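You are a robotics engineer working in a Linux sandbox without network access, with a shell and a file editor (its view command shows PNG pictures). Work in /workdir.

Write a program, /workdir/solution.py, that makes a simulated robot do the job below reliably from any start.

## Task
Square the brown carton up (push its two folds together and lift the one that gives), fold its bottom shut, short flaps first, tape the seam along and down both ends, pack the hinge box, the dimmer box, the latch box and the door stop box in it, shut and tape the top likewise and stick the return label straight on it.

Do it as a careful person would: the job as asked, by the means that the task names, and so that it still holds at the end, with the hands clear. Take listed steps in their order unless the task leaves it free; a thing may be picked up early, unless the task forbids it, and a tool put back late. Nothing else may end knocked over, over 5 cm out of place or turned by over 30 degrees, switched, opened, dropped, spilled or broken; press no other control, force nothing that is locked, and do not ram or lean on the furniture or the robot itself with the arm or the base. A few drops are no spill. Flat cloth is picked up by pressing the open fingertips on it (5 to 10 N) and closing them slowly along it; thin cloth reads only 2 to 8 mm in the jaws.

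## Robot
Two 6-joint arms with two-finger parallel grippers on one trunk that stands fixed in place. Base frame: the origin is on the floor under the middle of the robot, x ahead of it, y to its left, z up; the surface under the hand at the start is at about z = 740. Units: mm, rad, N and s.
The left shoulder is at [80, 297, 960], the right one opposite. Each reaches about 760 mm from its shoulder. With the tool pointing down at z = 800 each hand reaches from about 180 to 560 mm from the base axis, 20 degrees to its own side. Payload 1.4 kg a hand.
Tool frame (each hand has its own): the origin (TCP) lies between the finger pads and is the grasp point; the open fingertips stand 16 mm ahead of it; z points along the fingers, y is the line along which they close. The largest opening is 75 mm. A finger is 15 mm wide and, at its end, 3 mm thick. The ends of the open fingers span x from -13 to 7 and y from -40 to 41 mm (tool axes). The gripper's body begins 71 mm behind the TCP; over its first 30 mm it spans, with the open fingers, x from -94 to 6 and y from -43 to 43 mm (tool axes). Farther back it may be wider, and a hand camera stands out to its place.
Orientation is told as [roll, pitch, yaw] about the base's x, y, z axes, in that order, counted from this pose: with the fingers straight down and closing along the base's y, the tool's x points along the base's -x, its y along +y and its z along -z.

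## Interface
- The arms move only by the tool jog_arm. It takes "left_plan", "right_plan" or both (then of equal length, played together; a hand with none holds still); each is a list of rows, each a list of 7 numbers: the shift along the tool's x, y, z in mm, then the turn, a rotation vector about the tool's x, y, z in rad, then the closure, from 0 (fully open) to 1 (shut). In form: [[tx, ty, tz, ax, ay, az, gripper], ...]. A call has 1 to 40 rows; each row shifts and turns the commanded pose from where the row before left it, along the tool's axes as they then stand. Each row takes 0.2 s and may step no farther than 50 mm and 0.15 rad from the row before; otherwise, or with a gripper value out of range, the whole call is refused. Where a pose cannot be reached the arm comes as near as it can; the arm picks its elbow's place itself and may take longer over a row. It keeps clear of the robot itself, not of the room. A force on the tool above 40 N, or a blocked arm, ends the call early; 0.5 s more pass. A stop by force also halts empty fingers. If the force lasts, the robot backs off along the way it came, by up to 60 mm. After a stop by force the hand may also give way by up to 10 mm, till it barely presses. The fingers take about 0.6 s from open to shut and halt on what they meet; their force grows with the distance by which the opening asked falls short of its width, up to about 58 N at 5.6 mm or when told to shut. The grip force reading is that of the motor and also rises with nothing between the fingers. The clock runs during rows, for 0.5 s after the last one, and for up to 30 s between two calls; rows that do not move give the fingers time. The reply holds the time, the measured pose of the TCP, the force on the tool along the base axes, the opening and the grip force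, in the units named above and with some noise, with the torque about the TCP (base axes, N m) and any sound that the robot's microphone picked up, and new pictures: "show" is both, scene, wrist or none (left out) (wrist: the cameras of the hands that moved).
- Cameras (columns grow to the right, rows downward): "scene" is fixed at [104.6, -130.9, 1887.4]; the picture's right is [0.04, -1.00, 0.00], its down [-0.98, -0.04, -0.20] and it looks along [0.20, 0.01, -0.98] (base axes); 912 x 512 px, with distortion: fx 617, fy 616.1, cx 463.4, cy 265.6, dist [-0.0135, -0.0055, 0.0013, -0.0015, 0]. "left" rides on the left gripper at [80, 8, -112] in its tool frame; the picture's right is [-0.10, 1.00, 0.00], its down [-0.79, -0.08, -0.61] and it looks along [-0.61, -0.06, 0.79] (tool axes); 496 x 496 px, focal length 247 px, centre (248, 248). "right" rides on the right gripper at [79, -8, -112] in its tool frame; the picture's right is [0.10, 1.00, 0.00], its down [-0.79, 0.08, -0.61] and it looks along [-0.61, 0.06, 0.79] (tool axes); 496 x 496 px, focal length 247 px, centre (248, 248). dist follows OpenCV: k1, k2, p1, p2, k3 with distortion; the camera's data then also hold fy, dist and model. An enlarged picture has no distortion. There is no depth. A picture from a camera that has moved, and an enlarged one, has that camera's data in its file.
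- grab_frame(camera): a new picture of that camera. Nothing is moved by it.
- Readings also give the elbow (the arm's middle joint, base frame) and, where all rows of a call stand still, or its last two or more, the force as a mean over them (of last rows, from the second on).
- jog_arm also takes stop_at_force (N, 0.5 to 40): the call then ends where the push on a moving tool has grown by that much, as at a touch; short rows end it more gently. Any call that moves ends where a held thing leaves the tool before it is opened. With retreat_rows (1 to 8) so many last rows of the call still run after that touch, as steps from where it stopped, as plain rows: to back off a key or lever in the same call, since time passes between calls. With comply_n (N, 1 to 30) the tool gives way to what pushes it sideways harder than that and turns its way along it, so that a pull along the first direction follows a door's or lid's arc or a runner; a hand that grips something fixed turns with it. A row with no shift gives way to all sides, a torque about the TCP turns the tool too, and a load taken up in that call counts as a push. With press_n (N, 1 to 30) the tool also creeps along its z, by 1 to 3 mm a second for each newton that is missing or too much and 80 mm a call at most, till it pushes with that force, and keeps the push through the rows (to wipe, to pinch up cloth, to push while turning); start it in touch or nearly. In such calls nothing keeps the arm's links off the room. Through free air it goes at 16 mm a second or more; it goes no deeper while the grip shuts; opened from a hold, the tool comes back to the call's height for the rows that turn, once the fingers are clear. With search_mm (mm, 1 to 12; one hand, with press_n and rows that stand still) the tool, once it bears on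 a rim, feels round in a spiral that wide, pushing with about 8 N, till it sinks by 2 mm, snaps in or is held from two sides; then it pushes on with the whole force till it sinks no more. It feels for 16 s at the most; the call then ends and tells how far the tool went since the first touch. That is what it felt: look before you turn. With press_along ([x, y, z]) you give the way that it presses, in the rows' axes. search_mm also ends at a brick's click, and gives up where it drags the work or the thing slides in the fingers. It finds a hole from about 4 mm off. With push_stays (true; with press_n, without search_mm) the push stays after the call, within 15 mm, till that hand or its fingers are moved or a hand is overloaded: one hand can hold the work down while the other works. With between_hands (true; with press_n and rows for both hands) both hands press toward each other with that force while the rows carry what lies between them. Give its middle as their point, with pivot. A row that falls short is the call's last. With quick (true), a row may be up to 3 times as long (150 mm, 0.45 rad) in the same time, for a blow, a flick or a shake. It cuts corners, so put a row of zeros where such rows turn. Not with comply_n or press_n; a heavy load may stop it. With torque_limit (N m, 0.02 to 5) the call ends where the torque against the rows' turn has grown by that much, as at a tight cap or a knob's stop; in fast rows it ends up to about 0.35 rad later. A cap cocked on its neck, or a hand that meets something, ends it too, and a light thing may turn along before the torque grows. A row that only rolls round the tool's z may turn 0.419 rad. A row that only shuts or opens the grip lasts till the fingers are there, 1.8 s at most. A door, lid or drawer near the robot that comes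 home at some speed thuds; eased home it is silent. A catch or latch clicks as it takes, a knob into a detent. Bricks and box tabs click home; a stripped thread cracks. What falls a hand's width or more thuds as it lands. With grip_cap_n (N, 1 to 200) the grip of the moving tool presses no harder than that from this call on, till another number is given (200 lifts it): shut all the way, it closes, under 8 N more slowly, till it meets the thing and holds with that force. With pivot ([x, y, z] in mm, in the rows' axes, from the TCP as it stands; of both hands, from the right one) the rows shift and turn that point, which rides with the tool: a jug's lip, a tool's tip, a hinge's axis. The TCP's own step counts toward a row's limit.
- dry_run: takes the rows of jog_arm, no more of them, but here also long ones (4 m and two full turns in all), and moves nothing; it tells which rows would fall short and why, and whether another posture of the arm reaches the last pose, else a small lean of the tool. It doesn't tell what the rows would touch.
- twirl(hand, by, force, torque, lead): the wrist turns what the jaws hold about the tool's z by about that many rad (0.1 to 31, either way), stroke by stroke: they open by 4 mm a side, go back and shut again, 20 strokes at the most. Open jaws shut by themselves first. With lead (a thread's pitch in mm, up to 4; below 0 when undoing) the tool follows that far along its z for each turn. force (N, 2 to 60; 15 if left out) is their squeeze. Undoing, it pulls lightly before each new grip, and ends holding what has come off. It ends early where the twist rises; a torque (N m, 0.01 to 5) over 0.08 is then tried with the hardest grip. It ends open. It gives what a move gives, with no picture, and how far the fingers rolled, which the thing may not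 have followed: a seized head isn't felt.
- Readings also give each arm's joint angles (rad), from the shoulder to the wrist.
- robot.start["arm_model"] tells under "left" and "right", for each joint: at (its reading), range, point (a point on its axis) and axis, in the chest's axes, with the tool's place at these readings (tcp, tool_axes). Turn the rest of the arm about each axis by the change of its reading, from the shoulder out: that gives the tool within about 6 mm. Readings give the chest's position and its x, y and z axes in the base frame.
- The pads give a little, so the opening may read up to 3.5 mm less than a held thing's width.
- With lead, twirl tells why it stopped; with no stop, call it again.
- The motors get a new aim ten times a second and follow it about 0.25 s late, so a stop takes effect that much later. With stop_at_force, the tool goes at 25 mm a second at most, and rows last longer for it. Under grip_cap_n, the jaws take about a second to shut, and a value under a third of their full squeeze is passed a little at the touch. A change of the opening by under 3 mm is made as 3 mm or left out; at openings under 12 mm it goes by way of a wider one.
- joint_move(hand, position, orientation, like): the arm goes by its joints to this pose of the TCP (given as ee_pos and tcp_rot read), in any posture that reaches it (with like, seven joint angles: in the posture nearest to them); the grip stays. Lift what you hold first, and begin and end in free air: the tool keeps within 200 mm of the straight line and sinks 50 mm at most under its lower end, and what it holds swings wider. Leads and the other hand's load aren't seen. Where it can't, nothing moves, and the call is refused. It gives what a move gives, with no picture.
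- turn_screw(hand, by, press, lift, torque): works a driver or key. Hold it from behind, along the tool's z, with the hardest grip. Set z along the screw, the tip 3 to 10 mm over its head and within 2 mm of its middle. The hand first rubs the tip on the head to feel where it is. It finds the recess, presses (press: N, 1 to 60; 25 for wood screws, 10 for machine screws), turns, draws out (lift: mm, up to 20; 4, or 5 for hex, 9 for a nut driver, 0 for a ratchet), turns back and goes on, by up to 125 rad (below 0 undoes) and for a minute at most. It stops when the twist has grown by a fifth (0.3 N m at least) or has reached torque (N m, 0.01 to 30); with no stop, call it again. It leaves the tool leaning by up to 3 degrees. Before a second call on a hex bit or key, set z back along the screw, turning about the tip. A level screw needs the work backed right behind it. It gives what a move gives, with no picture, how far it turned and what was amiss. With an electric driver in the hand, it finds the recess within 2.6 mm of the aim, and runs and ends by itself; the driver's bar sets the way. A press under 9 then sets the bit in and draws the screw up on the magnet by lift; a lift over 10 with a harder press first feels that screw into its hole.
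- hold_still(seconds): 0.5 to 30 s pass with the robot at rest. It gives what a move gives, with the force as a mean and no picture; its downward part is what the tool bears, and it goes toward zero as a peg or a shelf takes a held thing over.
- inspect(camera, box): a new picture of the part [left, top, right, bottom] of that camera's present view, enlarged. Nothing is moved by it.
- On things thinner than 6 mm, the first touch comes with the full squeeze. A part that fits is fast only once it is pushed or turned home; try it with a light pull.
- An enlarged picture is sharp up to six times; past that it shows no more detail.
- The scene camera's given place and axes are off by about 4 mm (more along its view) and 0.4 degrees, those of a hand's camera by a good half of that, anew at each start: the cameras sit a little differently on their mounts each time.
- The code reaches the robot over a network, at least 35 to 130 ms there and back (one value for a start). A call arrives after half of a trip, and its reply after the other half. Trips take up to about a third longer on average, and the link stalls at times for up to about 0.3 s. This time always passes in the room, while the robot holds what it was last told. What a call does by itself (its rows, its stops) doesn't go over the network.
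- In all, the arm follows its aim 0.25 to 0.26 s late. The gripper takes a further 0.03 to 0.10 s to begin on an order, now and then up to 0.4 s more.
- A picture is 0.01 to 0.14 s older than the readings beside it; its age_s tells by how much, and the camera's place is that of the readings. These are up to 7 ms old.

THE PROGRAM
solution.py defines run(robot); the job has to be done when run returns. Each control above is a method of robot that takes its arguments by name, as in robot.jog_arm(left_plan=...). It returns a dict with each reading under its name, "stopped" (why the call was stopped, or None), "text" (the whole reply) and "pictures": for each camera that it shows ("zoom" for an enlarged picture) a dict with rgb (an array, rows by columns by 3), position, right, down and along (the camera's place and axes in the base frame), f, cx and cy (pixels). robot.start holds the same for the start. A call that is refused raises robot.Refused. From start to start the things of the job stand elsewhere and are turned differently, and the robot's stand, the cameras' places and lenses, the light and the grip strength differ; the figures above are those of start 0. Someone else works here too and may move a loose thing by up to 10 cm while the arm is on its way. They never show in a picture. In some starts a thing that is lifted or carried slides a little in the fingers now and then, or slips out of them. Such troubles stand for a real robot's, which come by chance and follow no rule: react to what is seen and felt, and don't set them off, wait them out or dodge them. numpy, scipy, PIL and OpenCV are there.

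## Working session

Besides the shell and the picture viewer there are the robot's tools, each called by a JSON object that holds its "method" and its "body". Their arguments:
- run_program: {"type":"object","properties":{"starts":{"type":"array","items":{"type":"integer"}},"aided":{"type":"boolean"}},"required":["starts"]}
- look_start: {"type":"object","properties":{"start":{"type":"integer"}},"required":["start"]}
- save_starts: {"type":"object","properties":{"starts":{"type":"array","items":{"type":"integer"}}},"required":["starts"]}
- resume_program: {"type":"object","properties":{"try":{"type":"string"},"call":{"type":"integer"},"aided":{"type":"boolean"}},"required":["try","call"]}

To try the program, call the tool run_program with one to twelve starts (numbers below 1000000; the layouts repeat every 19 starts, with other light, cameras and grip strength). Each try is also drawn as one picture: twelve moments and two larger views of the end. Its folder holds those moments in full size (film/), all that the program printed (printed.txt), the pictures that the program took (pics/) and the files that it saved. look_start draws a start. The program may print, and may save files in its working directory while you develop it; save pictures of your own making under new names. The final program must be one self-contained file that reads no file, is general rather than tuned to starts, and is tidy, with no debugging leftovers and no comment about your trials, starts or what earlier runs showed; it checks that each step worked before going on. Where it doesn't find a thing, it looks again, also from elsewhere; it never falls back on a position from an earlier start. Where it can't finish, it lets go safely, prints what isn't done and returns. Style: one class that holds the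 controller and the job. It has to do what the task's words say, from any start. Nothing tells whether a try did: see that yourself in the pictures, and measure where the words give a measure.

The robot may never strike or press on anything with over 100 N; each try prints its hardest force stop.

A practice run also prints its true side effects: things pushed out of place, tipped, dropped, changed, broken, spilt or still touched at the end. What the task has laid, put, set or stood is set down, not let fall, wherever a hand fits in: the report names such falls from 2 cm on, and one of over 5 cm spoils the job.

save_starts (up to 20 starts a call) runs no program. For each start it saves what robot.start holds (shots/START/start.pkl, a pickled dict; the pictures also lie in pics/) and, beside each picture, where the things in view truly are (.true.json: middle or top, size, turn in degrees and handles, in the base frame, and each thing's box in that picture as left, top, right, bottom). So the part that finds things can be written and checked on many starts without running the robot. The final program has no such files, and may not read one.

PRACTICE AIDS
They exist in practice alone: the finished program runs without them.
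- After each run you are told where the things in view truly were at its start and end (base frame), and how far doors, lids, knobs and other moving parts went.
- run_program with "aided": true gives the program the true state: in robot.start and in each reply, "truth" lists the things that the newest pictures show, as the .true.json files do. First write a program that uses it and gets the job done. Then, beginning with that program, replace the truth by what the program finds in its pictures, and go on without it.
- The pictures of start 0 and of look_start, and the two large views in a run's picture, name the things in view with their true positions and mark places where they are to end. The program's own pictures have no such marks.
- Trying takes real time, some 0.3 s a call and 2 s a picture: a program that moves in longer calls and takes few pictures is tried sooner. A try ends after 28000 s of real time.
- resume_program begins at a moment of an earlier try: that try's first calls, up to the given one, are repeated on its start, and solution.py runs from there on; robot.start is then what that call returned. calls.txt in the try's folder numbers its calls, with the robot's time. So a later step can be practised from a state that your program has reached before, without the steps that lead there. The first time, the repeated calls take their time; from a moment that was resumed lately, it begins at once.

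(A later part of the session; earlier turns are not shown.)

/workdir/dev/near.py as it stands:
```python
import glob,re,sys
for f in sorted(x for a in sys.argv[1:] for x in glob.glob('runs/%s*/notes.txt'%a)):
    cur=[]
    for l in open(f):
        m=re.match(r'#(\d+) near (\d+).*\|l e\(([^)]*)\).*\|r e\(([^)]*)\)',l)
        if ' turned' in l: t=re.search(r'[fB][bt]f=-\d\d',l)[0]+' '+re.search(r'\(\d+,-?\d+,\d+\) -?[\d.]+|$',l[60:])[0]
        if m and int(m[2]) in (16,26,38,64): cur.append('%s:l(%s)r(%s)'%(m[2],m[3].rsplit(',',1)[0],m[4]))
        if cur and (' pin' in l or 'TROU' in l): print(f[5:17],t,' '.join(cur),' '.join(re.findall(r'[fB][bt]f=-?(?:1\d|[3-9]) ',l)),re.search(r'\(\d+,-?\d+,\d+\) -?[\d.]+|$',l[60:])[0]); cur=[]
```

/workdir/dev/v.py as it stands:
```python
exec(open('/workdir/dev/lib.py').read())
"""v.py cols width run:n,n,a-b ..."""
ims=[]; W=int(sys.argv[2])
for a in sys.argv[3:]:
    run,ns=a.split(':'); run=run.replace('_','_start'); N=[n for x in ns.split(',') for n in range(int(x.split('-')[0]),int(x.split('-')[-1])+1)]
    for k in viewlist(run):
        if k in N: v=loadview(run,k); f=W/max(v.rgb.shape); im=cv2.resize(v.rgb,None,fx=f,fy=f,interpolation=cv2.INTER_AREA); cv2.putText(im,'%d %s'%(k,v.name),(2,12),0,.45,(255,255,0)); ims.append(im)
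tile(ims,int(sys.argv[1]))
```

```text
truly, at the start (base frame, mm): brown carton middle [420.0, 145.0, 742.0], turned -73.0 degrees; hinge box middle [354.0, 449.0, 754.0], turned -154.0 degrees; brown carton inside top [378.0, 132.0, 828.0], turned -73.0 degrees; dimmer box middle [634.0, 457.0, 759.0], turned -34.0 degrees; latch box middle [480.0, 370.0, 756.0], turned -67.0 degrees; door stop box middle [673.0, 332.0, 757.0], turned -54.0 degrees; return label middle [523.0, -398.0, 815.0], turned -73.0 degrees; brown carton back bottom flap middle [380.0, -45.0, 752.0], turned to 0.0 degrees (shut 90.0, open 0.0); brown carton right bottom flap middle [393.0, -77.0, 745.0], turned to -0.0 degrees (shut 90.0, open 0.0); brown carton left bottom flap middle [324.0, 153.0, 749.0], turned to 0.0 degrees (shut 90.0, open 0.0); brown carton left wall middle [410.0, 179.0, 749.0], turned to 2.0 degrees (shut 90.0, open 0.0); brown carton front bottom flap middle [330.0, 118.0, 742.0], turned to 0.0 degrees (shut 90.0, open 0.0); brown carton back wall middle [469.0, -18.0, 752.0], turned to 178.0 degrees (shut 90.0, open 0.0); brown carton right wall middle [480.0, -51.0, 745.0], turned to 2.0 degrees (shut 90.0, open 0.0); brown carton left top flap middle [496.0, 205.0, 749.0], turned to 0.0 degrees (shut 90.0, open 0.0); brown carton front top flap middle [510.0, 172.0, 742.0], turned to 0.0 degrees (shut 90.0, open 0.0)
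truly, at the end (base frame, mm): brown carton middle [519.0, 27.0, 792.0], turned -25.0 degrees; hinge box middle [548.0, -36.0, 761.0], turned 157.0 degrees; dimmer box middle [422.0, -62.0, 766.0], turned 155.0 degrees; latch box middle [518.0, -100.0, 763.0], turned -25.0 degrees; door stop box middle [458.0, 0.0, 764.0], turned 154.0 degrees; return label middle [523.0, -398.0, 815.0], turned -73.0 degrees; red tape gun middle [421.0, -298.0, 808.0], turned 60.0 degrees; label feeder middle [547.0, -391.0, 777.0], turned -73.0 degrees; brown carton front top flap middle [505.0, -4.0, 869.0], turned to 52.5 degrees (shut 90.0, open 0.0); brown carton left top flap middle [415.0, -19.0, 840.0], turned to 88.9 degrees (shut 90.0, open 0.0); brown carton back top flap middle [437.0, -169.0, 824.0], turned to -116.3 degrees (shut 90.0, open 0.0); brown carton left wall middle [375.0, -3.0, 792.0], turned to 87.8 degrees (shut 90.0, open 0.0); brown carton back wall middle [453.0, -134.0, 792.0], turned to 92.2 degrees (shut 90.0, open 0.0); brown carton left bottom flap middle [415.0, -19.0, 745.0], turned to 89.7 degrees (shut 90.0, open 0.0); brown carton front bottom flap middle [501.0, -13.0, 742.0], turned to 90.0 degrees (shut 90.0, open 0.0); brown carton right top flap middle [557.0, -88.0, 842.0], turned to 85.9 degrees (shut 90.0, open 0.0)
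truly, parts that move: brown carton back bottom flap turns from 90 (shut) to 0 (open) degrees: 0 at the start, -16.4 to 90.3 on the way, 90 at the end; brown carton right bottom flap turns from 90 (shut) to 0 (open) degrees: -0 at the start, -0.5 to 138.4 on the way, 89.7 at the end; brown carton left bottom flap turns from 90 (shut) to 0 (open) degrees: 0 at the start, 0 to 143.1 on the way, 89.7 at the end; brown carton left wall turns from 90 (shut) to 0 (open) degrees: 2 at the start, 2 to 135 on the way, 87.8 at the end; brown carton front bottom flap turns from 90 (shut) to 0 (open) degrees: 0 at the start, -24.9 to 90.3 on the way, 90 at the end; brown carton back wall turns from 90 (shut) to 0 (open) degrees: 178 at the start, 45 to 178 on the way, 92.2 at the end; brown carton right wall turns from 90 (shut) to 0 (open) degrees: 2 at the start, 2 to 135 on the way, 87.8 at the end; brown carton left top flap turns from 90 (shut) to 0 (open) degrees: 0 at the start, -1.1 to 128 on the way, 88.9 at the end
  gun moved 14.4 #115
  dimmer box moved 17.8 #448
  door stop box moved 11.9 #485
  [677] the right hand was held back
While shutting and taping, the right hand was held back.
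  [705] the far flap jammed
While shutting and taping, the far flap jammed.
  [789] the right hand was held back
While shutting and taping, the right hand was held back.
  [803] the right hand was held back
While shutting and taping, the right hand was held back.
  held #810 gun [ -0.1   0.5   1.9  -0.3 -14.6  -0.4] 34.2
  [816] the right hand was held back
While shutting and taping, the right hand was held back.
FAILED in taped1 #816 Failed('shutting and taping did not succeed') [('repeat', 1256)]

start 15: the program ran to its end; ended at 547 s after 401 calls; force stops 0; side effects: none; picture: runs/081_start15/film.png
truly, at the start (base frame, mm): brown carton middle [506.0, 145.0, 742.0], turned -90.0 degrees; hinge box middle [397.0, 365.0, 754.0], turned -91.0 degrees; brown carton inside top [461.0, 145.0, 828.0], turned -90.0 degrees; dimmer box middle [484.0, 365.0, 759.0], turned -92.0 degrees; latch box middle [571.0, 364.0, 756.0], turned -88.0 degrees; door stop box middle [715.0, 397.0, 757.0], turned 93.0 degrees; return label middle [604.0, -381.0, 815.0], turned -90.0 degrees; brown carton back bottom flap middle [411.0, -25.0, 752.0], turned to 0.0 degrees (shut 90.0, open 0.0); brown carton front bottom flap middle [412.0, 145.0, 742.0], turned to 0.0 degrees (shut 90.0, open 0.0); brown carton back wall middle [505.0, -25.0, 752.0], turned to 178.0 degrees (shut 90.0, open 0.0); brown carton left bottom flap middle [416.0, 180.0, 749.0], turned to 0.0 degrees (shut 90.0, open 0.0); brown carton left wall middle [506.0, 180.0, 749.0], turned to 2.0 degrees (shut 90.0, open 0.0); brown carton back top flap middle [599.0, -26.0, 752.0], turned to 0.0 degrees (shut 90.0, open 0.0); red tape gun middle [523.0, -246.0, 769.0], turned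 2.0 degrees; brown carton front top flap middle [600.0, 144.0, 742.0], turned to 0.0 degrees (shut 90.0, open 0.0); brown carton left top flap middle [596.0, 179.0, 749.0], turned to 0.0 degrees (shut 90.0, open 0.0)
truly, at the end (base frame, mm): brown carton middle [424.0, -82.0, 876.0], turned -33.0 degrees; hinge box middle [397.0, 365.0, 754.0], turned -91.0 degrees; brown carton inside top [471.0, -9.0, 921.0], turned -33.0 degrees; dimmer box middle [484.0, 365.0, 759.0], turned -92.0 degrees; latch box middle [571.0, 364.0, 756.0], turned -88.0 degrees; door stop box middle [715.0, 397.0, 757.0], turned 93.0 degrees; return label middle [604.0, -381.0, 815.0], turned -90.0 degrees; brown carton right wall middle [576.0, -76.0, 876.0], turned to 87.8 degrees (shut 90.0, open 0.0); brown carton right bottom flap middle [541.0, -52.0, 923.0], turned to 90.0 degrees (shut 90.0, open 0.0); brown carton left wall middle [372.0, 56.0, 876.0], turned to 87.8 degrees (shut 90.0, open 0.0); brown carton front bottom flap middle [448.0, -45.0, 927.0], turned to 90.2 degrees (shut 90.0, open 0.0); brown carton back bottom flap middle [500.0, 25.0, 927.0], turned to 90.2 degrees (shut 90.0, open 0.0); brown carton right top flap middle [576.0, -76.0, 787.0], turned to 0.0 degrees (shut 90.0, open 0.0); brown carton left top flap middle [372.0, 56.0, 787.0], turned to -0.0 degrees (shut 90.0, open 0.0); brown carton back wall middle [524.0, 61.0, 876.0], turned to 92.2 degrees (shut 90.0, open 0.0); red tape gun middle [429.0, -296.0, 769.0], turned 63.0 degrees
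truly, parts that move: brown carton back bottom flap turns from 90 (shut) to 0 (open) degrees: 0 at the start, -17.3 to 90.3 on the way, 90.2 at the end; brown carton front bottom flap turns from 90 (shut) to 0 (open) degrees: 0 at the start, -24.6 to 90.3 on the way, 90.2 at the end; brown carton back wall turns from 90 (shut) to 0 (open) degrees: 178 at the start, 45 to 178 on the way, 92.2 at the end; brown carton left bottom flap turns from 90 (shut) to 0 (open) degrees: 0 at the start, -0.2 to 143.2 on the way, 90 at the end; brown carton left wall turns from 90 (shut) to 0 (open) degrees: 2 at the start, 2 to 135 on the way, 87.8 at the end; brown carton back top flap turns from 90 (shut) to 0 (open) degrees: 0 at the start, -2.7 to 3.3 on the way, -1.4 at the end; brown carton front top flap turns from 90 (shut) to 0 (open) degrees: 0 at the start, -0.7 to 3.7 on the way, 1.4 at the end; brown carton left top flap turns from 90 (shut) to 0 (open) degrees: 0 at the start, 0 to 0 on the way, -0 at the end
  [228] STOP stopped in row 5 (right hand): the held thing left the tool; the commanded pose is now the
  [230] the gun slipped out
While taking the tape gun, the gun slipped out.
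 carton #250 (482,-20,57) sq89 sc83 err(-8,7,-1,2) (90,90,90,90) (0,0,0,0) BAD11
  [273] the right hand was held back
While shutting and taping, the right hand was held back.
  !! room right -0.7 call 299
  [309] SHORT , approached as far as the arm can: row 10 (row 10: the arm would meet the robot's body; short by 7.0 mm and 0.0 rad)
right_ee_pos: [477.2, 
  [338] the right hand was held back
While shutting and taping, the right hand was held back.
  [375] the right hand was held back
While shutting and taping, the right hand was held back.
  !! room right -12.5 call 389
While shutting and taping, out of reach.
FAILED in taped0 #401 Failed('shutting and taping did not succeed') [('repeat', 1256)]

start 16: the program ran to its end; ended at 1012 s after 815 calls; force stops 1, the hardest at 49 N; side effects: none; picture: runs/081_start16/film.png
truly, at the start (base frame, mm): hinge box middle [262.0, 372.0, 754.0], turned -76.0 degrees; brown carton inside top [374.0, 134.0, 828.0], turned -84.0 degrees; dimmer box middle [367.0, 340.0, 759.0], turned -88.0 degrees; latch box middle [456.0, 361.0, 756.0], turned -104.0 degrees; door stop box middle [537.0, 331.0, 757.0], turned 77.0 degrees; return label middle [325.0, -447.0, 815.0], turned -115.0 degrees; brown carton back bottom flap middle [342.0, -40.0, 752.0], turned to 0.0 degrees (shut 90.0, open 0.0); brown carton right bottom flap middle [350.0, -75.0, 745.0], turned to -0.0 degrees (shut 90.0, open 0.0); brown carton back wall middle [435.0, -31.0, 752.0], turned to 178.0 degrees (shut 90.0, open 0.0); brown carton front bottom flap middle [325.0, 129.0, 742.0], turned to 0.0 degrees (shut 90.0, open 0.0); brown carton right wall middle [439.0, -66.0, 745.0], turned to 2.0 degrees (shut 90.0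, open 0.0); brown carton left bottom flap middle [325.0, 164.0, 749.0], turned to 0.0 degrees (shut 90.0, open 0.0); brown carton left wall middle [415.0, 173.0, 749.0], turned to 2.0 degrees (shut 90.0, open 0.0); brown carton back top flap middle [529.0, -22.0, 752.0], turned to 0.0 degrees (shut 90.0, open 0.0); brown carton right top flap middle [529.0, -57.0, 745.0], turned to -0.0 degrees (shut 90.0, open 0.0); red tape gun middle [405.0, -279.0, 769.0], turned -11.0 degrees
truly, at the end (base frame, mm): brown carton middle [451.0, 62.0, 792.0], turned 6.0 degrees; return label middle [272.0, -322.0, 741.0], turned -105.0 degrees; brown carton left top flap middle [385.0, -30.0, 839.0], turned to 90.0 degrees (shut 90.0, open 0.0); brown carton back top flap middle [471.0, -67.0, 843.0], turned to 90.2 degrees (shut 90.0, open 0.0); brown carton left wall middle [342.0, -37.0, 792.0], turned to 87.7 degrees (shut 90.0, open 0.0); red tape gun middle [410.0, -279.0, 769.0], turned -11.0 degrees; brown carton back wall middle [476.0, -110.0, 792.0], turned to 92.3 degrees (shut 90.0, open 0.0); brown carton front top flap middle [455.0, 19.0, 843.0], turned to 90.2 degrees (shut 90.0, open 0.0); brown carton right top flap middle [542.0, -17.0, 839.0], turned to 90.0 degrees (shut 90.0, open 0.0); label feeder middle [348.0, -458.0, 777.0], turned -115.0 degrees; brown carton right wall middle [584.0, -11.0, 792.0], turned to 87.7 degrees (shut 90.0, open 0.0)
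truly, parts that move: brown carton back bottom flap turns from 90 (shut) to 0 (open) degrees: 0 at the start, -16.5 to 90.3 on the way, 90 at the end; brown carton right bottom flap turns from 90 (shut) to 0 (open) degrees: -0 at the start, -0.6 to 136 on the way, 89.7 at the end; brown carton back wall turns from 90 (shut) to 0 (open) degrees: 178 at the start, 45 to 178 on the way, 92.3 at the end; brown carton front bottom flap turns from 90 (shut) to 0 (open) degrees: 0 at the start, -24.5 to 90.3 on the way, 90 at the end; brown carton right wall turns from 90 (shut) to 0 (open) degrees: 2 at the start, 2 to 135 on the way, 87.7 at the end; brown carton left bottom flap turns from 90 (shut) to 0 (open) degrees: 0 at the start, -0.5 to 143.1 on the way, 89.7 at the end; brown carton left wall turns from 90 (shut) to 0 (open) degrees: 2 at the start, 2 to 135 on the way, 87.7 at the end; brown carton back top flap turns from 90 (shut) to 0 (open) degrees: 0 at the start, -16.5 to 90.3 on the way, 90.2 at the end
  held #293 gun [-10.6  -0.2  -3.8   0.5  -0.7  -0. ] 47.8
  search #396 hinge box False sc27 
  search #429 hinge box False sc30 
  search #523 hinge box False sc27 
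  hinge box moved 14.0 #526
  search #526 dimmer box False sc29 
  dimmer box moved 13.8 #529
  gun moved 11.6 #698
  [763] STOP stopped in row 2 (right hand): the force on the tool passed its limit at 49 N (the reading
  [764] a hand met too much resistance
While sticking the label on, a hand met too much resistance.
  search #779 label False sc-45 
  search #782 label False sc-14 
  label moved 700.3 #791
  [792] the label was moved
While sticking the label on, the label was moved.
  [804] the hands have no room for the label
While sticking the label on, the hands have no room for the label.
FAILED in label #815 Failed('sticking the label on did not succeed') [('repeat', 1256)]

start 17: the program ran to its end; ended at 527 s after 364 calls; force stops 0; side effects: returns gun is still touched; picture: runs/081_start17/film.png
truly, at the start (base frame, mm): brown carton middle [451.0, 72.0, 742.0], turned -82.0 degrees; hinge box middle [363.0, 297.0, 754.0], turned 87.0 degrees; brown carton inside top [407.0, 65.0, 828.0], turned -82.0 degrees; dimmer box middle [371.0, 443.0, 759.0], turned 97.0 degrees; latch box middle [559.0, 368.0, 756.0], turned 10.0 degrees; door stop box middle [737.0, 332.0, 757.0], turned -80.0 degrees; return label middle [535.0, -480.0, 815.0], turned -90.0 degrees; brown carton back bottom flap middle [382.0, -110.0, 752.0], turned to 0.0 degrees (shut 90.0, open 0.0); brown carton right bottom flap middle [391.0, -144.0, 745.0], turned to -0.0 degrees (shut 90.0, open 0.0); brown carton front bottom flap middle [358.0, 58.0, 742.0], turned to 0.0 degrees (shut 90.0, open 0.0); brown carton left bottom flap middle [357.0, 94.0, 749.0], turned to 0.0 degrees (shut 90.0, open 0.0); brown carton back wall middle [475.0,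 -96.0, 752.0], turned to 178.0 degrees (shut 90.0, open 0.0); brown carton left wall middle [446.0, 106.0, 749.0], turned to 2.0 degrees (shut 90.0, open 0.0); red tape gun middle [432.0, -290.0, 769.0], turned 4.0 degrees; brown carton left top flap middle [535.0, 119.0, 749.0], turned to 0.0 degrees (shut 90.0, open 0.0); brown carton back top flap middle [568.0, -83.0, 752.0], turned to 0.0 degrees (shut 90.0, open 0.0)
truly, at the end (base frame, mm): brown carton middle [381.0, 17.0, 876.0], turned -45.0 degrees; hinge box middle [363.0, 297.0, 754.0], turned 87.0 degrees; brown carton inside top [443.0, 79.0, 921.0], turned -45.0 degrees; dimmer box middle [371.0, 443.0, 759.0], turned 97.0 degrees; latch box middle [559.0, 368.0, 756.0], turned 10.0 degrees; door stop box middle [737.0, 332.0, 757.0], turned -80.0 degrees; return label middle [535.0, -480.0, 815.0], turned -90.0 degrees; red tape gun middle [322.0, -322.0, 782.0], turned 39.0 degrees; brown carton left bottom flap middle [389.0, 131.0, 923.0], turned to 90.0 degrees (shut 90.0, open 0.0); brown carton back bottom flap middle [478.0, 105.0, 927.0], turned to 89.7 degrees (shut 90.0, open 0.0); brown carton left wall middle [359.0, 163.0, 876.0], turned to 87.7 degrees (shut 90.0, open 0.0); brown carton back wall middle [509.0, 135.0, 876.0], turned to 92.3 degrees (shut 90.0, open 0.0); brown carton front bottom flap middle [412.0, 48.0, 927.0], turned to 90.3 degrees (shut 90.0, open 0.0); brown carton right bottom flap middle [502.0, 21.0, 923.0], turned to 90.0 degrees (shut 90.0, open 0.0); brown carton left top flap middle [360.0, 162.0, 786.0], turned to 0.9 degrees (shut 90.0, open 0.0); brown carton right wall middle [531.0, -10.0, 876.0], turned to 87.7 degrees (shut 90.0, open 0.0)
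truly, parts that move: brown carton back bottom flap turns from 90 (shut) to 0 (open) degrees: 0 at the start, -17.5 to 90.3 on the way, 89.7 at the end; brown carton right bottom flap turns from 90 (shut) to 0 (open) degrees: -0 at the start, -0.6 to 129.7 on the way, 90 at the end; brown carton front bottom flap turns from 90 (shut) to 0 (open) degrees: 0 at the start, -23.3 to 90.3 on the way, 90.3 at the end; brown carton left bottom flap turns from 90 (shut) to 0 (open) degrees: 0 at the start, 0 to 141.7 on the way, 90 at the end; brown carton back wall turns from 90 (shut) to 0 (open) degrees: 178 at the start, 45 to 178 on the way, 92.3 at the end; brown carton left wall turns from 90 (shut) to 0 (open) degrees: 2 at the start, 2 to 135 on the way, 87.7 at the end; brown carton left top flap turns from 90 (shut) to 0 (open) degrees: 0 at the start, 0 to 0.9 on the way, 0.9 at the end; brown carton back top flap turns from 90 (shut) to 0 (open) degrees: 0 at the start, -0.8 to 17.6 on the way, 6.5 at the end
  [213] the right hand was held back
While shutting and taping, the right hand was held back.
  [214] STOP stopped in row 11 (right hand): the held thing left the tool; the commanded pose is now th
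  !! room right -7.8 call 223
  !! room right -2.6 call 232
  [234] the right hand was held back
While shutting and taping, the right hand was held back.
  [262] the right hand was held back
While shutting and taping, the right hand was held back.
  [349] SHORT , approached as far as the arm can: row 3 (row 3: the arm would meet the other arm; short by 14.0 mm and 0.035 rad)
left joints allow a turn
  [350] the tape gun was stopped
While shutting and taping, the tape gun was stopped.
  [351] SHORT , approached as far as the arm can: row 1 (row 1: the arm would meet the other arm; short by 26.0 mm and 0.052 rad)
left joints allow a turn
  [353] SHORT , approached as far as the arm can: row 3 (row 3: the arm would meet the other arm; short by 5.0 mm and 0.0 rad)
right joints allow a turn a
  [364] the right hand was held back
While shutting and taping, the right hand was held back.
FAILED in taped0 #364 Failed('shutting and taping did not succeed') [('repeat', 1256)]
```

```bash
cd /workdir && cat dev/notes.sh; dev/notes.sh 081_start9 655 678; echo; dev/notes.sh 081_start17 195 214; echo;  dev/notes.sh 081_start15 246 274; python3 dev/near.py 081
```

```text
#!/bin/bash
# notes.sh run from to
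awk -v a=$2 -v b=$3 '{n=substr($1,2)+0; if(n>=a&&n<=b) print}' /workdir/runs/$1*/notes.txt | sed -E 's/  +/ /g; s/ P\(0,0,0\)//g'
#655 roll -131.5 6 [ 0.6 -128.7 7.2] |l e(2,1,1) P(1,-2,-18) w43 |r e(-2,2,1) P(-3,4,0) w22
#656 roll -131.5 6 [ 1.5 -126.4 6.8] |l e(3,0,1) P(2,-2,-18) w43 |r e(-3,4,1) P(-5,5,0) w22
#657 roll -131.5 15 [ 1.1 -128.5 13.6] |l e(2,0,1) P(1,-2,-18) w43 |r e(-2,3,-1) P(-4,5,1) w22
#658 roll -131.5 24 [ 1.2 -128.5 22.7] |l e(2,0,1) P(0,-2,-18) w43 |r e(-2,3,-1) P(-4,4,1) w22
#659 roll -131.5 33 [ -0.8 -128.7 34.6] |l e(1,0,1) P(0,-2,-18) w43 |r e(-3,1,2) P(-4,4,1) w22
#660 roll -131.5 39 [ -0.6 -128.6 38.1] |l e(1,0,0) P(-1,-1,-18) w43 |r e(-3,1,-1) P(-4,4,1) w22
#661 roll -131.5 42 [ -0.3 -129.2 41. ] |l e(1,0,0) P(-1,-1,-18) w43 |r e(-2,1,-1) P(-3,4,1) w22
#662 roll -131.5 43 [ -0.1 -132.5 43.5] |l e(-1,0,-1) P(-3,0,-18) w43 |r e(1,-1,0) P(-1,2,1) w22
#663 roll -131.5 54 [ 1.1 -133.6 55.1] |l e(-1,0,-1) P(-3,0,-18) w43 |r e(2,0,1) P(0,1,1) w22
#664 roll -131.5 66 [ 0.9 -135. 69. ] |l e(-1,1,-1) P(-3,0,-18) w43 |r e(3,-1,3) P(1,1,1) w22
#665 roll -128.5 70.2 [ 2.1 -131.9 73.1] |l e(-1,1,-1) P(-3,0,-18) w43 |r e(4,0,3) P(1,1,1) w22
#666 roll -118.5 69.2 [ -3.1 -128.4 66.8] |l e(-1,1,-1) P(-2,0,-18) w43 |r e(7,-8,-2) P(1,1,0) w22
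#667 roll -113 66.2 [ -2.8 -126.5 64.6] |l e(-1,1,-1) P(-2,-1,-18) w43 |r e(10,-10,-2) P(0,1,0) w22
#668 roll -113 66.2 [ -3. -125. 63.8] |l e(-1,1,-1) P(-2,-1,-18) w43 |r e(8,-9,-2) P(-1,2,1) w22
#669 roll -113 66.2 [ -2.3 -123.9 63.3] |l e(1,0,1) P(-1,-1,-18) w43 |r e(8,-8,-3) P(-2,2,1) w22
#670 roll -113 66.2 [ -1.6 -123.1 64.2] |l e(1,0,1) P(-1,-1,-18) w43 |r e(8,-7,-2) P(-3,3,2) w22
#671 roll -113 66.2 [ -1.5 -121.8 65.7] |l e(0,0,1) P(-1,-1,-18) w43 |r e(7,-6,-1) P(-4,3,3) w22
#672 roll -113 66.2 [ -1.8 -120.4 66.4] |l e(0,1,1) P(-1,-1,-18) w43 |r e(5,-6,0) P(-5,4,3) w22
#673 roll -113 64.2 [ -5.2 -121.6 62.6] |l e(-2,1,-1) P(-2,-1,-18) w43 |r e(4,-9,-2) P(-3,3,0) w22
#674 roll -112 64.2 [ -4.8 -119.2 60.4] |l e(-1,0,0) P(-1,-1,-18) w43 |r e(3,-8,-4) P(-3,4,-4) w22
#675 roll -98 64.2 [ -4.1 -118.4 61.3] |l e(0,0,1) P(-1,-1,-18) w43 |r e(15,-15,-3) P(-3,4,-4) w22
#676 roll -80 64.2 [ -5.1 -111.2 61.2] |l e(-1,0,0) P(-1,-1,-18) w43 |r e(23,-22,-3) P(-4,5,-4) w22
#676 TROUBLE the right hand was held back |l e(-1,0,0) P(-1,-1,-18) w43 |r e(23,-22,-3) P(-4,5,-4) w22 Bbf=90 Btf=77 fbf=90 ftf=90 lbf=89 ltf=90 lw=87 (511,70,792) -36.0

#195 far 46 |l e(-3,-4,-3) P(-2,-4,-6) w20 |r e(-2,-2,2) P(2,3,-4) w3
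#196 far 52 |l e(-2,-2,-2) P(-1,-3,-7) w28 |r e(-3,-2,2) P(2,3,-4) w3
#197 far 60 |l e(-1,0,-2) P(0,-2,-7) w36 |r e(-2,-2,2) P(2,3,-4) w3
#198 far 70 |l e(1,2,-2) P(0,-1,-7) w36 |r e(-2,-1,2) P(2,3,-4) w3
#199 far 80 |l e(1,6,-4) P(0,0,-7) w36 |r e(-1,-2,2) P(2,2,-4) w3
#200 far 90 |l e(3,8,5) P(1,1,-6) w36 |r e(-1,-2,2) P(1,2,-4) w3
#201 far 91 |l e(4,6,6) P(1,-1,-8) w36 |r e(-2,-2,2) P(1,2,-4) w3
#202 far 92 |l e(5,3,8) P(2,-2,-9) w0 |r e(-2,-1,2) P(2,2,-4) w3
#204 near 0 |l e(-1,-1,-3) P(-1,-2,-20) w0 |r e(1,-3,1) P(2,2,-1) w36
#205 near 8 |l e(-9,-8,-3) P(-2,-2,-20) w0 |r e(3,0,0) P(2,4,-2) w36
#206 near 16 |l e(-7,-7,-2) P(-1,-2,-20) w0 |r e(3,1,-1) P(2,4,-3) w36
#207 near 26 |l e(-4,-4,-4) P(-1,-2,-20) w0 |r e(6,0,-3) P(2,5,-5) w36
#208 near 38 |l e(1,1,-4) P(0,-1,-20) w0 |r e(2,-4,-8) P(1,4,-6) w36
#209 near 50 |l e(5,5,-4) P(0,-1,-20) w0 |r e(-2,-7,-10) P(1,3,-5) w36
#210 near 64 |l e(5,6,-5) P(0,0,-20) w0 |r e(-6,-12,-9) P(0,3,-5) w36
#211 near 78 |l e(6,7,-5) P(0,0,-20) w0 |r e(-9,-16,4) P(0,3,-5) w36
#212 near 90 |l e(6,7,-5) P(0,0,-20) w0 |r e(-11,-18,8) P(0,5,-6) w37
#212 TROUBLE the right hand was held back |l e(6,7,-5) P(0,0,-20) w0 |r e(-11,-18,8) P(0,5,-6) w37 Bbf=90 fbf=2 ftf=-5 lbf=90 lw=87 rbf=90 (430,-73,876) -29.0

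#248 held [ 1.1 -0.4 -0.7 1.3 -0.9 0. ] 58.4 |l e(-7,2,-5) P(0,0,-18) w44 |r e(-2,-3,-6) w22
#250 carton 0 [481.6 -19.9 57.4 90. ] 83.9 |l e(-7,2,-5) P(0,0,-18) w44 |r e(-2,-3,-6) w22
#250 carton #250 (482,-20,57) sq89 sc83 err(-8,7,-1,2) (90,90,90,90) (0,0,0,0) BAD11
#251 roll -149.5 6 [ -8.8 -143.8 -7.1] |l e(-8,5,-7) P(0,0,-18) w44 |r e(-10,-4,-13) w22
#252 roll -140.5 6 [ -0.9 -137.3 3.9] |l e(-7,4,-6) P(2,-1,-18) w44 |r e(-3,1,-2) P(0,0,1) w22
#253 roll -136.5 6 [ -1.3 -136. 4.4] |l e(0,1,-1) P(3,-2,-18) w44 |r e(-1,-1,-2) P(0,0,1) w22
#254 roll -132.5 6 [ -1.1 -133.1 5.7] |l e(1,0,-1) P(4,-3,-18) w44 |r e(0,-1,0) P(-1,1,1) w22
#255 roll -131.5 6 [ 1.8 -129.6 6.8] |l e(0,-1,0) P(5,-3,-18) w44 |r e(-1,2,1) P(-4,3,1) w22
#256 roll -131.5 6 [ 0.9 -126.9 8. ] |l e(1,1,-1) P(6,-4,-18) w44 |r e(-3,3,2) P(-6,4,1) w22
#257 roll -131.5 15 [ 3. -127.5 17.8] |l e(-1,0,-1) P(6,-4,-18) w44 |r e(-2,5,3) P(-5,3,2) w22
#258 roll -131.5 24 [ 2.7 -126.7 25.1] |l e(-1,0,0) P(6,-4,-18) w44 |r e(-3,5,1) P(-5,3,2) w22
#259 roll -131.5 33 [ 1.8 -125.7 32.2] |l e(-1,1,0) P(6,-4,-18) w44 |r e(-4,5,-1) P(-5,3,2) w22
#260 roll -131.5 39 [ 0.6 -125.4 40.4] |l e(-1,1,0) P(6,-4,-18) w44 |r e(-5,4,1) P(-5,3,2) w22
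#261 roll -131.5 42 [ -0.6 -126.6 45.4] |l e(0,0,0) P(6,-4,-18) w44 |r e(-4,2,3) P(-4,2,2) w22
#262 roll -131.5 43 [ -0.2 -131.5 47.1] |l e(2,0,0) P(4,-3,-18) w44 |r e(0,0,4) P(-1,1,1) w22
#263 roll -131.5 54 [ 0.5 -133. 58.2] |l e(1,-1,-1) P(4,-3,-18) w44 |r e(2,0,4) P(0,0,1) w22
#264 roll -131.5 66 [ -0.8 -132.3 67.2] |l e(1,0,-3) P(3,-2,-18) w44 |r e(0,-1,1) P(0,0,1) w22
#265 roll -128.5 70.2 [ -0.2 -130.6 68.1] |l e(1,-2,-1) P(3,-2,-18) w44 |r e(2,-1,-2) w22
#266 roll -118.5 69.2 [ 0.8 -128.2 70.2] |l e(1,-1,-2) P(3,-2,-18) w44 |r e(9,-5,1) w22
#267 roll -113 66.2 [ 0.1 -126.1 70.9] |l e(0,0,-3) P(3,-2,-18) w44 |r e(11,-7,5) w22
#268 roll -113 66.2 [ 0.7 -125.3 70.1] |l e(1,0,-2) P(3,-2,-18) w44 |r e(11,-6,4) P(-1,1,0) w22
#269 roll -113 66.2 [ 2.1 -123.9 70.6] |l e(0,0,-2) P(3,-2,-18) w44 |r e(10,-4,4) P(-2,2,0) w22
#270 roll -113 66.2 [ 2.3 -121. 73.5] |l e(-1,2,-3) P(3,-2,-18) w44 |r e(8,-2,7) P(-3,2,0) w22
#271 roll -113 66.2 [ 2.5 -119.6 73.6] |l e(-1,0,-1) P(4,-3,-18) w44 |r e(7,-1,7) P(-3,2,-1) w22
#272 roll -113 66.2 [ 7.9 -74.3 66.4] |l e(3,-3,-2) P(4,-3,-18) w44 |r e(-28,28,0) P(-4,3,-1) w22
#272 TROUBLE the right hand was held back |l e(3,-3,-2) P(4,-3,-18) w44 |r e(-28,28,0) P(-4,3,-1) w22 Bbf=90 fbf=90 lbf=90 lw=87 rbf=90 (443,-89,876) -32.0
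081_start1/n fbf=-23 (394,-78,876) -32.0 16:l(0,1)r(-1,-2,-1) 26:l(0,1)r(0,-1,-2) 38:l(0,1)r(1,0,-4) 64:l(1,1)r(-1,-3,-4)  (396,-78,876) -32.0
081_start1/n Btf=-15 (488,69,792) -32.0 16:l(-1,-1)r(-1,-2,1) 26:l(-1,-1)r(1,1,-1) 38:l(-1,-1)r(2,2,-5) 64:l(0,0)r(-1,-2,-5)  (488,68,792) -32.0
081_start15/ fbf=-23 (435,-83,876) -33.0 16:l(-2,-3)r(1,1,0) 26:l(-1,0)r(0,-1,1) 38:l(0,0)r(1,0,2) 64:l(0,1)r(2,1,0)  (439,-85,876) -32.0
081_start15/ fbf=-23 (435,-83,876) -33.0 64:l(-50,25)r(4,-4,-16)  (440,-92,876) -37.0
081_start16/ fbf=-23 (410,-87,876) -34.0 16:l(0,1)r(1,-3,-1) 26:l(1,1)r(1,-2,-2) 38:l(1,1)r(2,0,-3) 64:l(2,2)r(1,-2,-5) Btf=3  (413,-85,876) -33.0
081_start16/ Btf=-15 (505,58,792) -34.0 16:l(0,-1)r(0,-4,-1) 26:l(-1,-1)r(2,-1,-2) 38:l(-1,-1)r(3,-1,-6) 64:l(0,0)r(0,-4,-5)  (506,55,792) -34.0
081_start17/ fbf=-22 (393,-100,876) -36.0 16:l(-7,-7)r(3,1,-1) 26:l(-4,-4)r(6,0,-3) 38:l(1,1)r(2,-4,-8) 64:l(5,6)r(-6,-12,-9) ftf=-5  (430,-73,876) -29.0
081_start17/ fbf=-22 (393,-100,876) -36.0 38:l(-16,4)r(-1,25,16)  (415,-30,876) -25.0
081_start17/ fbf=-22 (393,-100,876) -36.0 16:l(1,0)r(2,-1,-1) 26:l(4,3)r(0,-2,-2) 38:l(7,5)r(-5,-6,-2) 64:l(8,6)r(-1,0,-3) Btf=12  (387,24,877) -46.0
081_start2/n fbf=-31 (426,6,876) -28.0 16:l(1,-1)r(4,-1,-2) 26:l(1,-1)r(2,-4,-1) 38:l(1,1)r(2,-3,1) 64:l(2,1)r(3,0,-1)  (431,9,876) -27.0
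081_start2/n Btf=-24 (511,158,792) -29.0 16:l(0,0)r(2,-1,-1) 26:l(0,0)r(2,-2,0) 38:l(0,0)r(3,0,-2) 64:l(0,1)r(2,-1,-2)  (510,161,792) -27.0
081_start3/n fbf=-23 (408,-94,876) -35.0 16:l(0,-1)r(3,0,1) 26:l(0,0)r(1,-2,2) 38:l(0,0)r(4,3,-1) 64:l(-6,-6)r(3,1,-1)  (410,-92,876) -34.0
081_start3/n Btf=-16 (510,45,792) -35.0 16:l(-1,-2)r(3,-1,2) 26:l(-1,-2)r(3,-1,2) 38:l(-1,-2)r(5,2,-1) 64:l(0,0)r(4,0,-5)  (510,45,792) -35.0
081_start4/n fbf=-23 (407,-26,876) -33.0 16:l(-1,0)r(-1,-1,0) 26:l(0,1)r(0,0,-1) 38:l(0,1)r(1,2,-2) 64:l(0,1)r(0,-1,-3)  (409,-26,876) -33.0
081_start4/n Btf=-22 (509,117,792) -34.0 16:l(-1,-1)r(1,-3,0) 26:l(-2,-1)r(2,-1,-2) 38:l(-1,-1)r(3,-1,-4) 64:l(0,0)r(0,-3,-5)  (508,117,792) -34.0
081_start5/n fbf=-23 (396,-54,876) -35.0 16:l(3,0)r(4,-4,-2) 26:l(3,1)r(5,-5,-1) 38:l(4,1)r(7,-1,-3) 64:l(3,1)r(5,-4,-3)  (408,-55,876) -33.0
081_start5/n Btf=-16 (499,85,792) -35.0 16:l(-1,-2)r(-3,-3,0) 26:l(-1,-2)r(-1,-1,-2) 38:l(-1,-2)r(0,0,-7) 64:l(0,1)r(-3,-5,-6)  (499,86,792) -35.0
081_start7/n fbf=-23 (402,-97,876) -35.0 16:l(1,1)r(1,-2,0) 26:l(1,1)r(2,-1,-1) 38:l(1,1)r(3,0,-3) 64:l(1,2)r(0,-3,-5)  (405,-96,876) -35.0
081_start7/n Btf=-16 (506,45,792) -36.0 16:l(-1,-2)r(0,-5,1) 26:l(-1,-2)r(3,-1,-1) 38:l(-1,-2)r(4,1,-5) 64:l(0,0)r(1,-4,-5)  (506,45,792) -36.0
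081_start9/n fbf=-22 (412,-69,876) -34.0 16:l(1,1)r(1,-3,0) 26:l(-3,-4)r(4,1,1) 38:l(-1,-1)r(4,0,4) 64:l(-2,-2)r(7,5,-3) Btf=5  (418,-64,876) -33.0
081_start9/n Btf=-15 (513,72,792) -35.0 16:l(-8,-7)r(-2,-4,1) 26:l(-8,-7)r(1,0,-2) 38:l(-5,-5)r(3,1,-5) 64:l(6,7)r(1,-3,-4)  (513,72,792) -35.0
081_start9/n Btf=-15 (513,72,792) -35.0 16:l(-2,-4)r(13,9,-4) 26:l(-2,-4)r(9,5,-8) 38:l(-2,-4)r(4,-2,-5) 64:l(-1,-1)r(-1,-7,-4)  (519,26,792) -25.0
```

```bash
cd /workdir && for r in runs/08[01]_start*; do echo -n "$(basename $r): "; grep -E "roll -1(28.5|18.5|13|12) |roll -98|roll -80|roll -60" $r/notes.txt | sed -E 's/.*roll (-?[0-9.]+) ([0-9.]+) \[ *(-?[0-9.]+) +(-?[0-9.]+) +(-?[0-9.]+) *\].*\|r e[^ ]* ?(P[^ ]*)?.*/\1 \4 \5 \6/' | awk '{ if($1==-128.5) printf "\n   "; split($4,a,/[(,)]/); printf "%d:(%d,%d)F%d ", $1,$2,$3, sqrt(a[2]^2+a[3]^2)}'; echo; done | cut -c1-260; python3 dev/v.py 3 500 081_15:266-273
```

```text
080_start10: 
   -128:(-127,68)F1 -118:(-115,63)F0 -113:(-111,62)F0 -112:(-110,60)F1 -98:(-100,60)F1 -80:(-81,60)F1 -60:(-60,60)F1 
   -128:(-127,70)F0 -118:(-113,63)F0 -113:(-111,61)F0 -112:(-110,60)F1 -98:(-99,60)F1 -80:(-81,60)F1 -60:(-60,60)F1 
080_start13: 
   -128:(-128,70)F0 -118:(-115,66)F0 -113:(-113,64)F0 -112:(-111,63)F1 -98:(-100,63)F1 -80:(-82,63)F1 -60:(-60,63)F1 
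   -128:(-125,69)F0 -118:(-114,66)F0 -113:(-113,64)F0 -112:(-111,62)F1 -98:(-99,62)F1 -80:(-81,62)F1 -60:(-60,63)F0 
080_start15: 
080_start16: 
   -128:(-126,67)F1 -118:(-124,67)F1 -113:(-123,62)F2 -112:(-122,59)F2 -98:(-120,60)F2 -80:(-56,66)F3 -60:(-44,66)F3 
   -128:(-131,72)F2 -118:(-120,68)F2 -113:(-116,66)F3 -112:(-114,64)F3 -98:(-99,64)F4 -80:(-79,64)F3 -60:(-59,65)F3 
080_start17: 
080_start2: 
080_start5: 
   -128:(-128,71)F0 -118:(-119,69)F0 -113:(-116,67)F1 -112:(-115,65)F1 -98:(-114,66)F1 -80:(-70,66)F2 -60:(-53,67)F2 
080_start9: 
   -128:(-131,72)F0 -118:(-124,66)F0 -113:(-123,62)F1 -112:(-126,31)F1 
081_start1: 
   -128:(-125,68)F1 -118:(-115,66)F0 -113:(-112,66)F0 -113:(-112,65)F0 -112:(-110,63)F1 -98:(-101,62)F0 -80:(-83,63)F1 -60:(-61,63)F1 
   -128:(-127,72)F0 -118:(-112,66)F0 -113:(-112,65)F0 -113:(-111,63)F0 -112:(-111,62)F0 -98:(-101,62)F0 -80:(-81,62)F0 -60:(-62,62)F1 
081_start15: 
   -128:(-130,68)F0 -118:(-128,70)F0 -113:(-126,70)F0 -113:(-125,70)F1 -113:(-123,70)F2 -113:(-121,73)F3 -113:(-119,73)F3 -113:(-74,66)F5 
081_start16: 
   -128:(-130,71)F1 -118:(-117,69)F1 -113:(-117,69)F1 -113:(-115,67)F1 -112:(-113,65)F1 -98:(-113,65)F2 -80:(-77,65)F3 -60:(-55,66)F2 
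   -128:(-132,72)F2 -118:(-123,68)F2 -113:(-118,68)F2 -113:(-111,68)F2 -113:(-111,66)F2 -112:(-108,64)F2 -98:(-102,65)F2 -80:(-84,65)F2 -60:(-62,65)F2 
081_start17: 
   -128:(-128,74)F0 -118:(-116,65)F0 -113:(-111,64)F0 -113:(-112,63)F1 -112:(-109,61)F1 -98:(-100,61)F1 -80:(-83,61)F1 -60:(-61,62)F1 
081_start2: 
   -128:(-128,68)F0 -118:(-128,64)F0 -113:(-119,68)F1 -113:(-109,69)F1 -113:(-109,67)F1 -112:(-107,65)F2 -98:(-99,65)F2 -80:(-82,65)F2 -60:(-62,65)F2 
   -128:(-127,69)F1 -118:(-116,70)F1 -113:(-114,69)F1 -113:(-113,67)F1 -112:(-110,65)F2 -98:(-101,65)F2 -80:(-85,65)F2 -60:(-63,66)F2 
081_start3: 
   -128:(-127,68)F1 -118:(-115,64)F0 -113:(-109,64)F0 -113:(-108,62)F0 -112:(-107,61)F1 -98:(-102,61)F1 -80:(-84,62)F1 -60:(-62,62)F1 
   -128:(-129,72)F0 -118:(-114,63)F0 -113:(-110,64)F0 -113:(-108,62)F0 -112:(-107,61)F0 -98:(-100,61)F1 -80:(-80,62)F1 -60:(-59,62)F1 
081_start4: 
   -128:(-126,71)F0 -118:(-120,66)F0 -113:(-113,66)F0 -113:(-111,65)F0 -112:(-110,62)F1 -98:(-101,63)F1 -80:(-82,62)F1 -60:(-61,63)F1 
   -128:(-127,69)F1 -118:(-115,66)F1 -113:(-113,66)F0 -113:(-112,64)F0 -112:(-110,62)F1 -98:(-101,62)F0 -80:(-82,62)F1 -60:(-60,63)F1 
081_start5: 
   -128:(-127,68)F1 -118:(-119,69)F1 -113:(-118,70)F1 -113:(-111,70)F1 -113:(-110,68)F1 -112:(-109,67)F1 -98:(-101,67)F1 -80:(-84,66)F1 -60:(-63,67)F1 
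   -128:(-126,69)F0 -118:(-115,68)F0 -113:(-112,68)F0 -113:(-112,66)F0 -112:(-109,65)F0 -98:(-103,65)F0 -80:(-83,65)F1 -60:(-62,65)F1 
081_start7: 
   -128:(-124,67)F1 -118:(-113,67)F0 -113:(-111,67)F0 -113:(-111,65)F0 -112:(-110,63)F1 -98:(-103,63)F1 -80:(-83,63)F1 -60:(-61,63)F1 
   -128:(-123,69)F1 -118:(-113,66)F1 -113:(-110,66)F0 -113:(-110,64)F0 -112:(-109,63)F1 -98:(-101,63)F0 -80:(-83,63)F1 -60:(-61,63)F1 
081_start9: 
   -128:(-130,73)F1 -118:(-125,67)F1 -113:(-118,69)F1 -113:(-108,69)F1 -113:(-107,68)F1 -112:(-103,66)F1 -98:(-100,66)F0 -80:(-85,66)F1 -60:(-65,66)F1 
   -128:(-131,73)F1 -118:(-128,66)F1 -113:(-126,64)F1 -113:(-125,63)F2 -113:(-123,63)F2 -113:(-123,64)F4 -113:(-121,65)F5 -113:(-120,66)F6 -113:(-121,62)F4 -112:(-119,60)F5 -98:(-118,61)F5 -80:(-111,61)F6 
   -128:(-127,70)F1 -118:(-115,68)F1 -113:(-112,68)F1 -113:(-111,66)F1 -112:(-110,63)F1 -98:(-100,64)F1 -80:(-81,64)F1 -60:(-64,64)F1 
```

```bash
cd /workdir && ls runs/081_start9/n*.png runs/081_start15/n*.png; cat dev/v.py; python3 dev/v.py 1 1500 081_9:676-677 081_15:272-273
```

```text
runs/081_start15/n023.png
runs/081_start15/n095.png
runs/081_start15/n138.png
runs/081_start15/n194.png
runs/081_start15/n219.png
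runs/081_start15/n229.png
runs/081_start15/n272.png
runs/081_start15/n317.png
runs/081_start15/n337.png
runs/081_start15/n374.png
runs/081_start9/n023.png
runs/081_start9/n091.png
runs/081_start9/n134.png
runs/081_start9/n190.png
runs/081_start9/n215.png
runs/081_start9/n308.png
runs/081_start9/n363.png
runs/081_start9/n547.png
runs/081_start9/n608.png
runs/081_start9/n633.png
runs/081_start9/n676.png
runs/081_start9/n704.png
runs/081_start9/n735.png
runs/081_start9/n788.png
runs/081_start9/n802.png
runs/081_start9/n815.png
exec(open('/workdir/dev/lib.py').read())
"""v.py cols width run:n,n,a-b ..."""
ims=[]; W=int(sys.argv[2])
for a in sys.argv[3:]:
    run,ns=a.split(':'); run=run.replace('_','_start'); N=[n for x in ns.split(',') for n in range(int(x.split('-')[0]),int(x.split('-')[-1])+1)]
    for k in viewlist(run):
        if k in N: v=loadview(run,k); f=W/max(v.rgb.shape); im=cv2.resize(v.rgb,None,fx=f,fy=f,interpolation=cv2.INTER_AREA); cv2.putText(im,'%d %s'%(k,v.name),(2,12),0,.45,(255,255,0)); ims.append(im)
tile(ims,int(sys.argv[1]))
```

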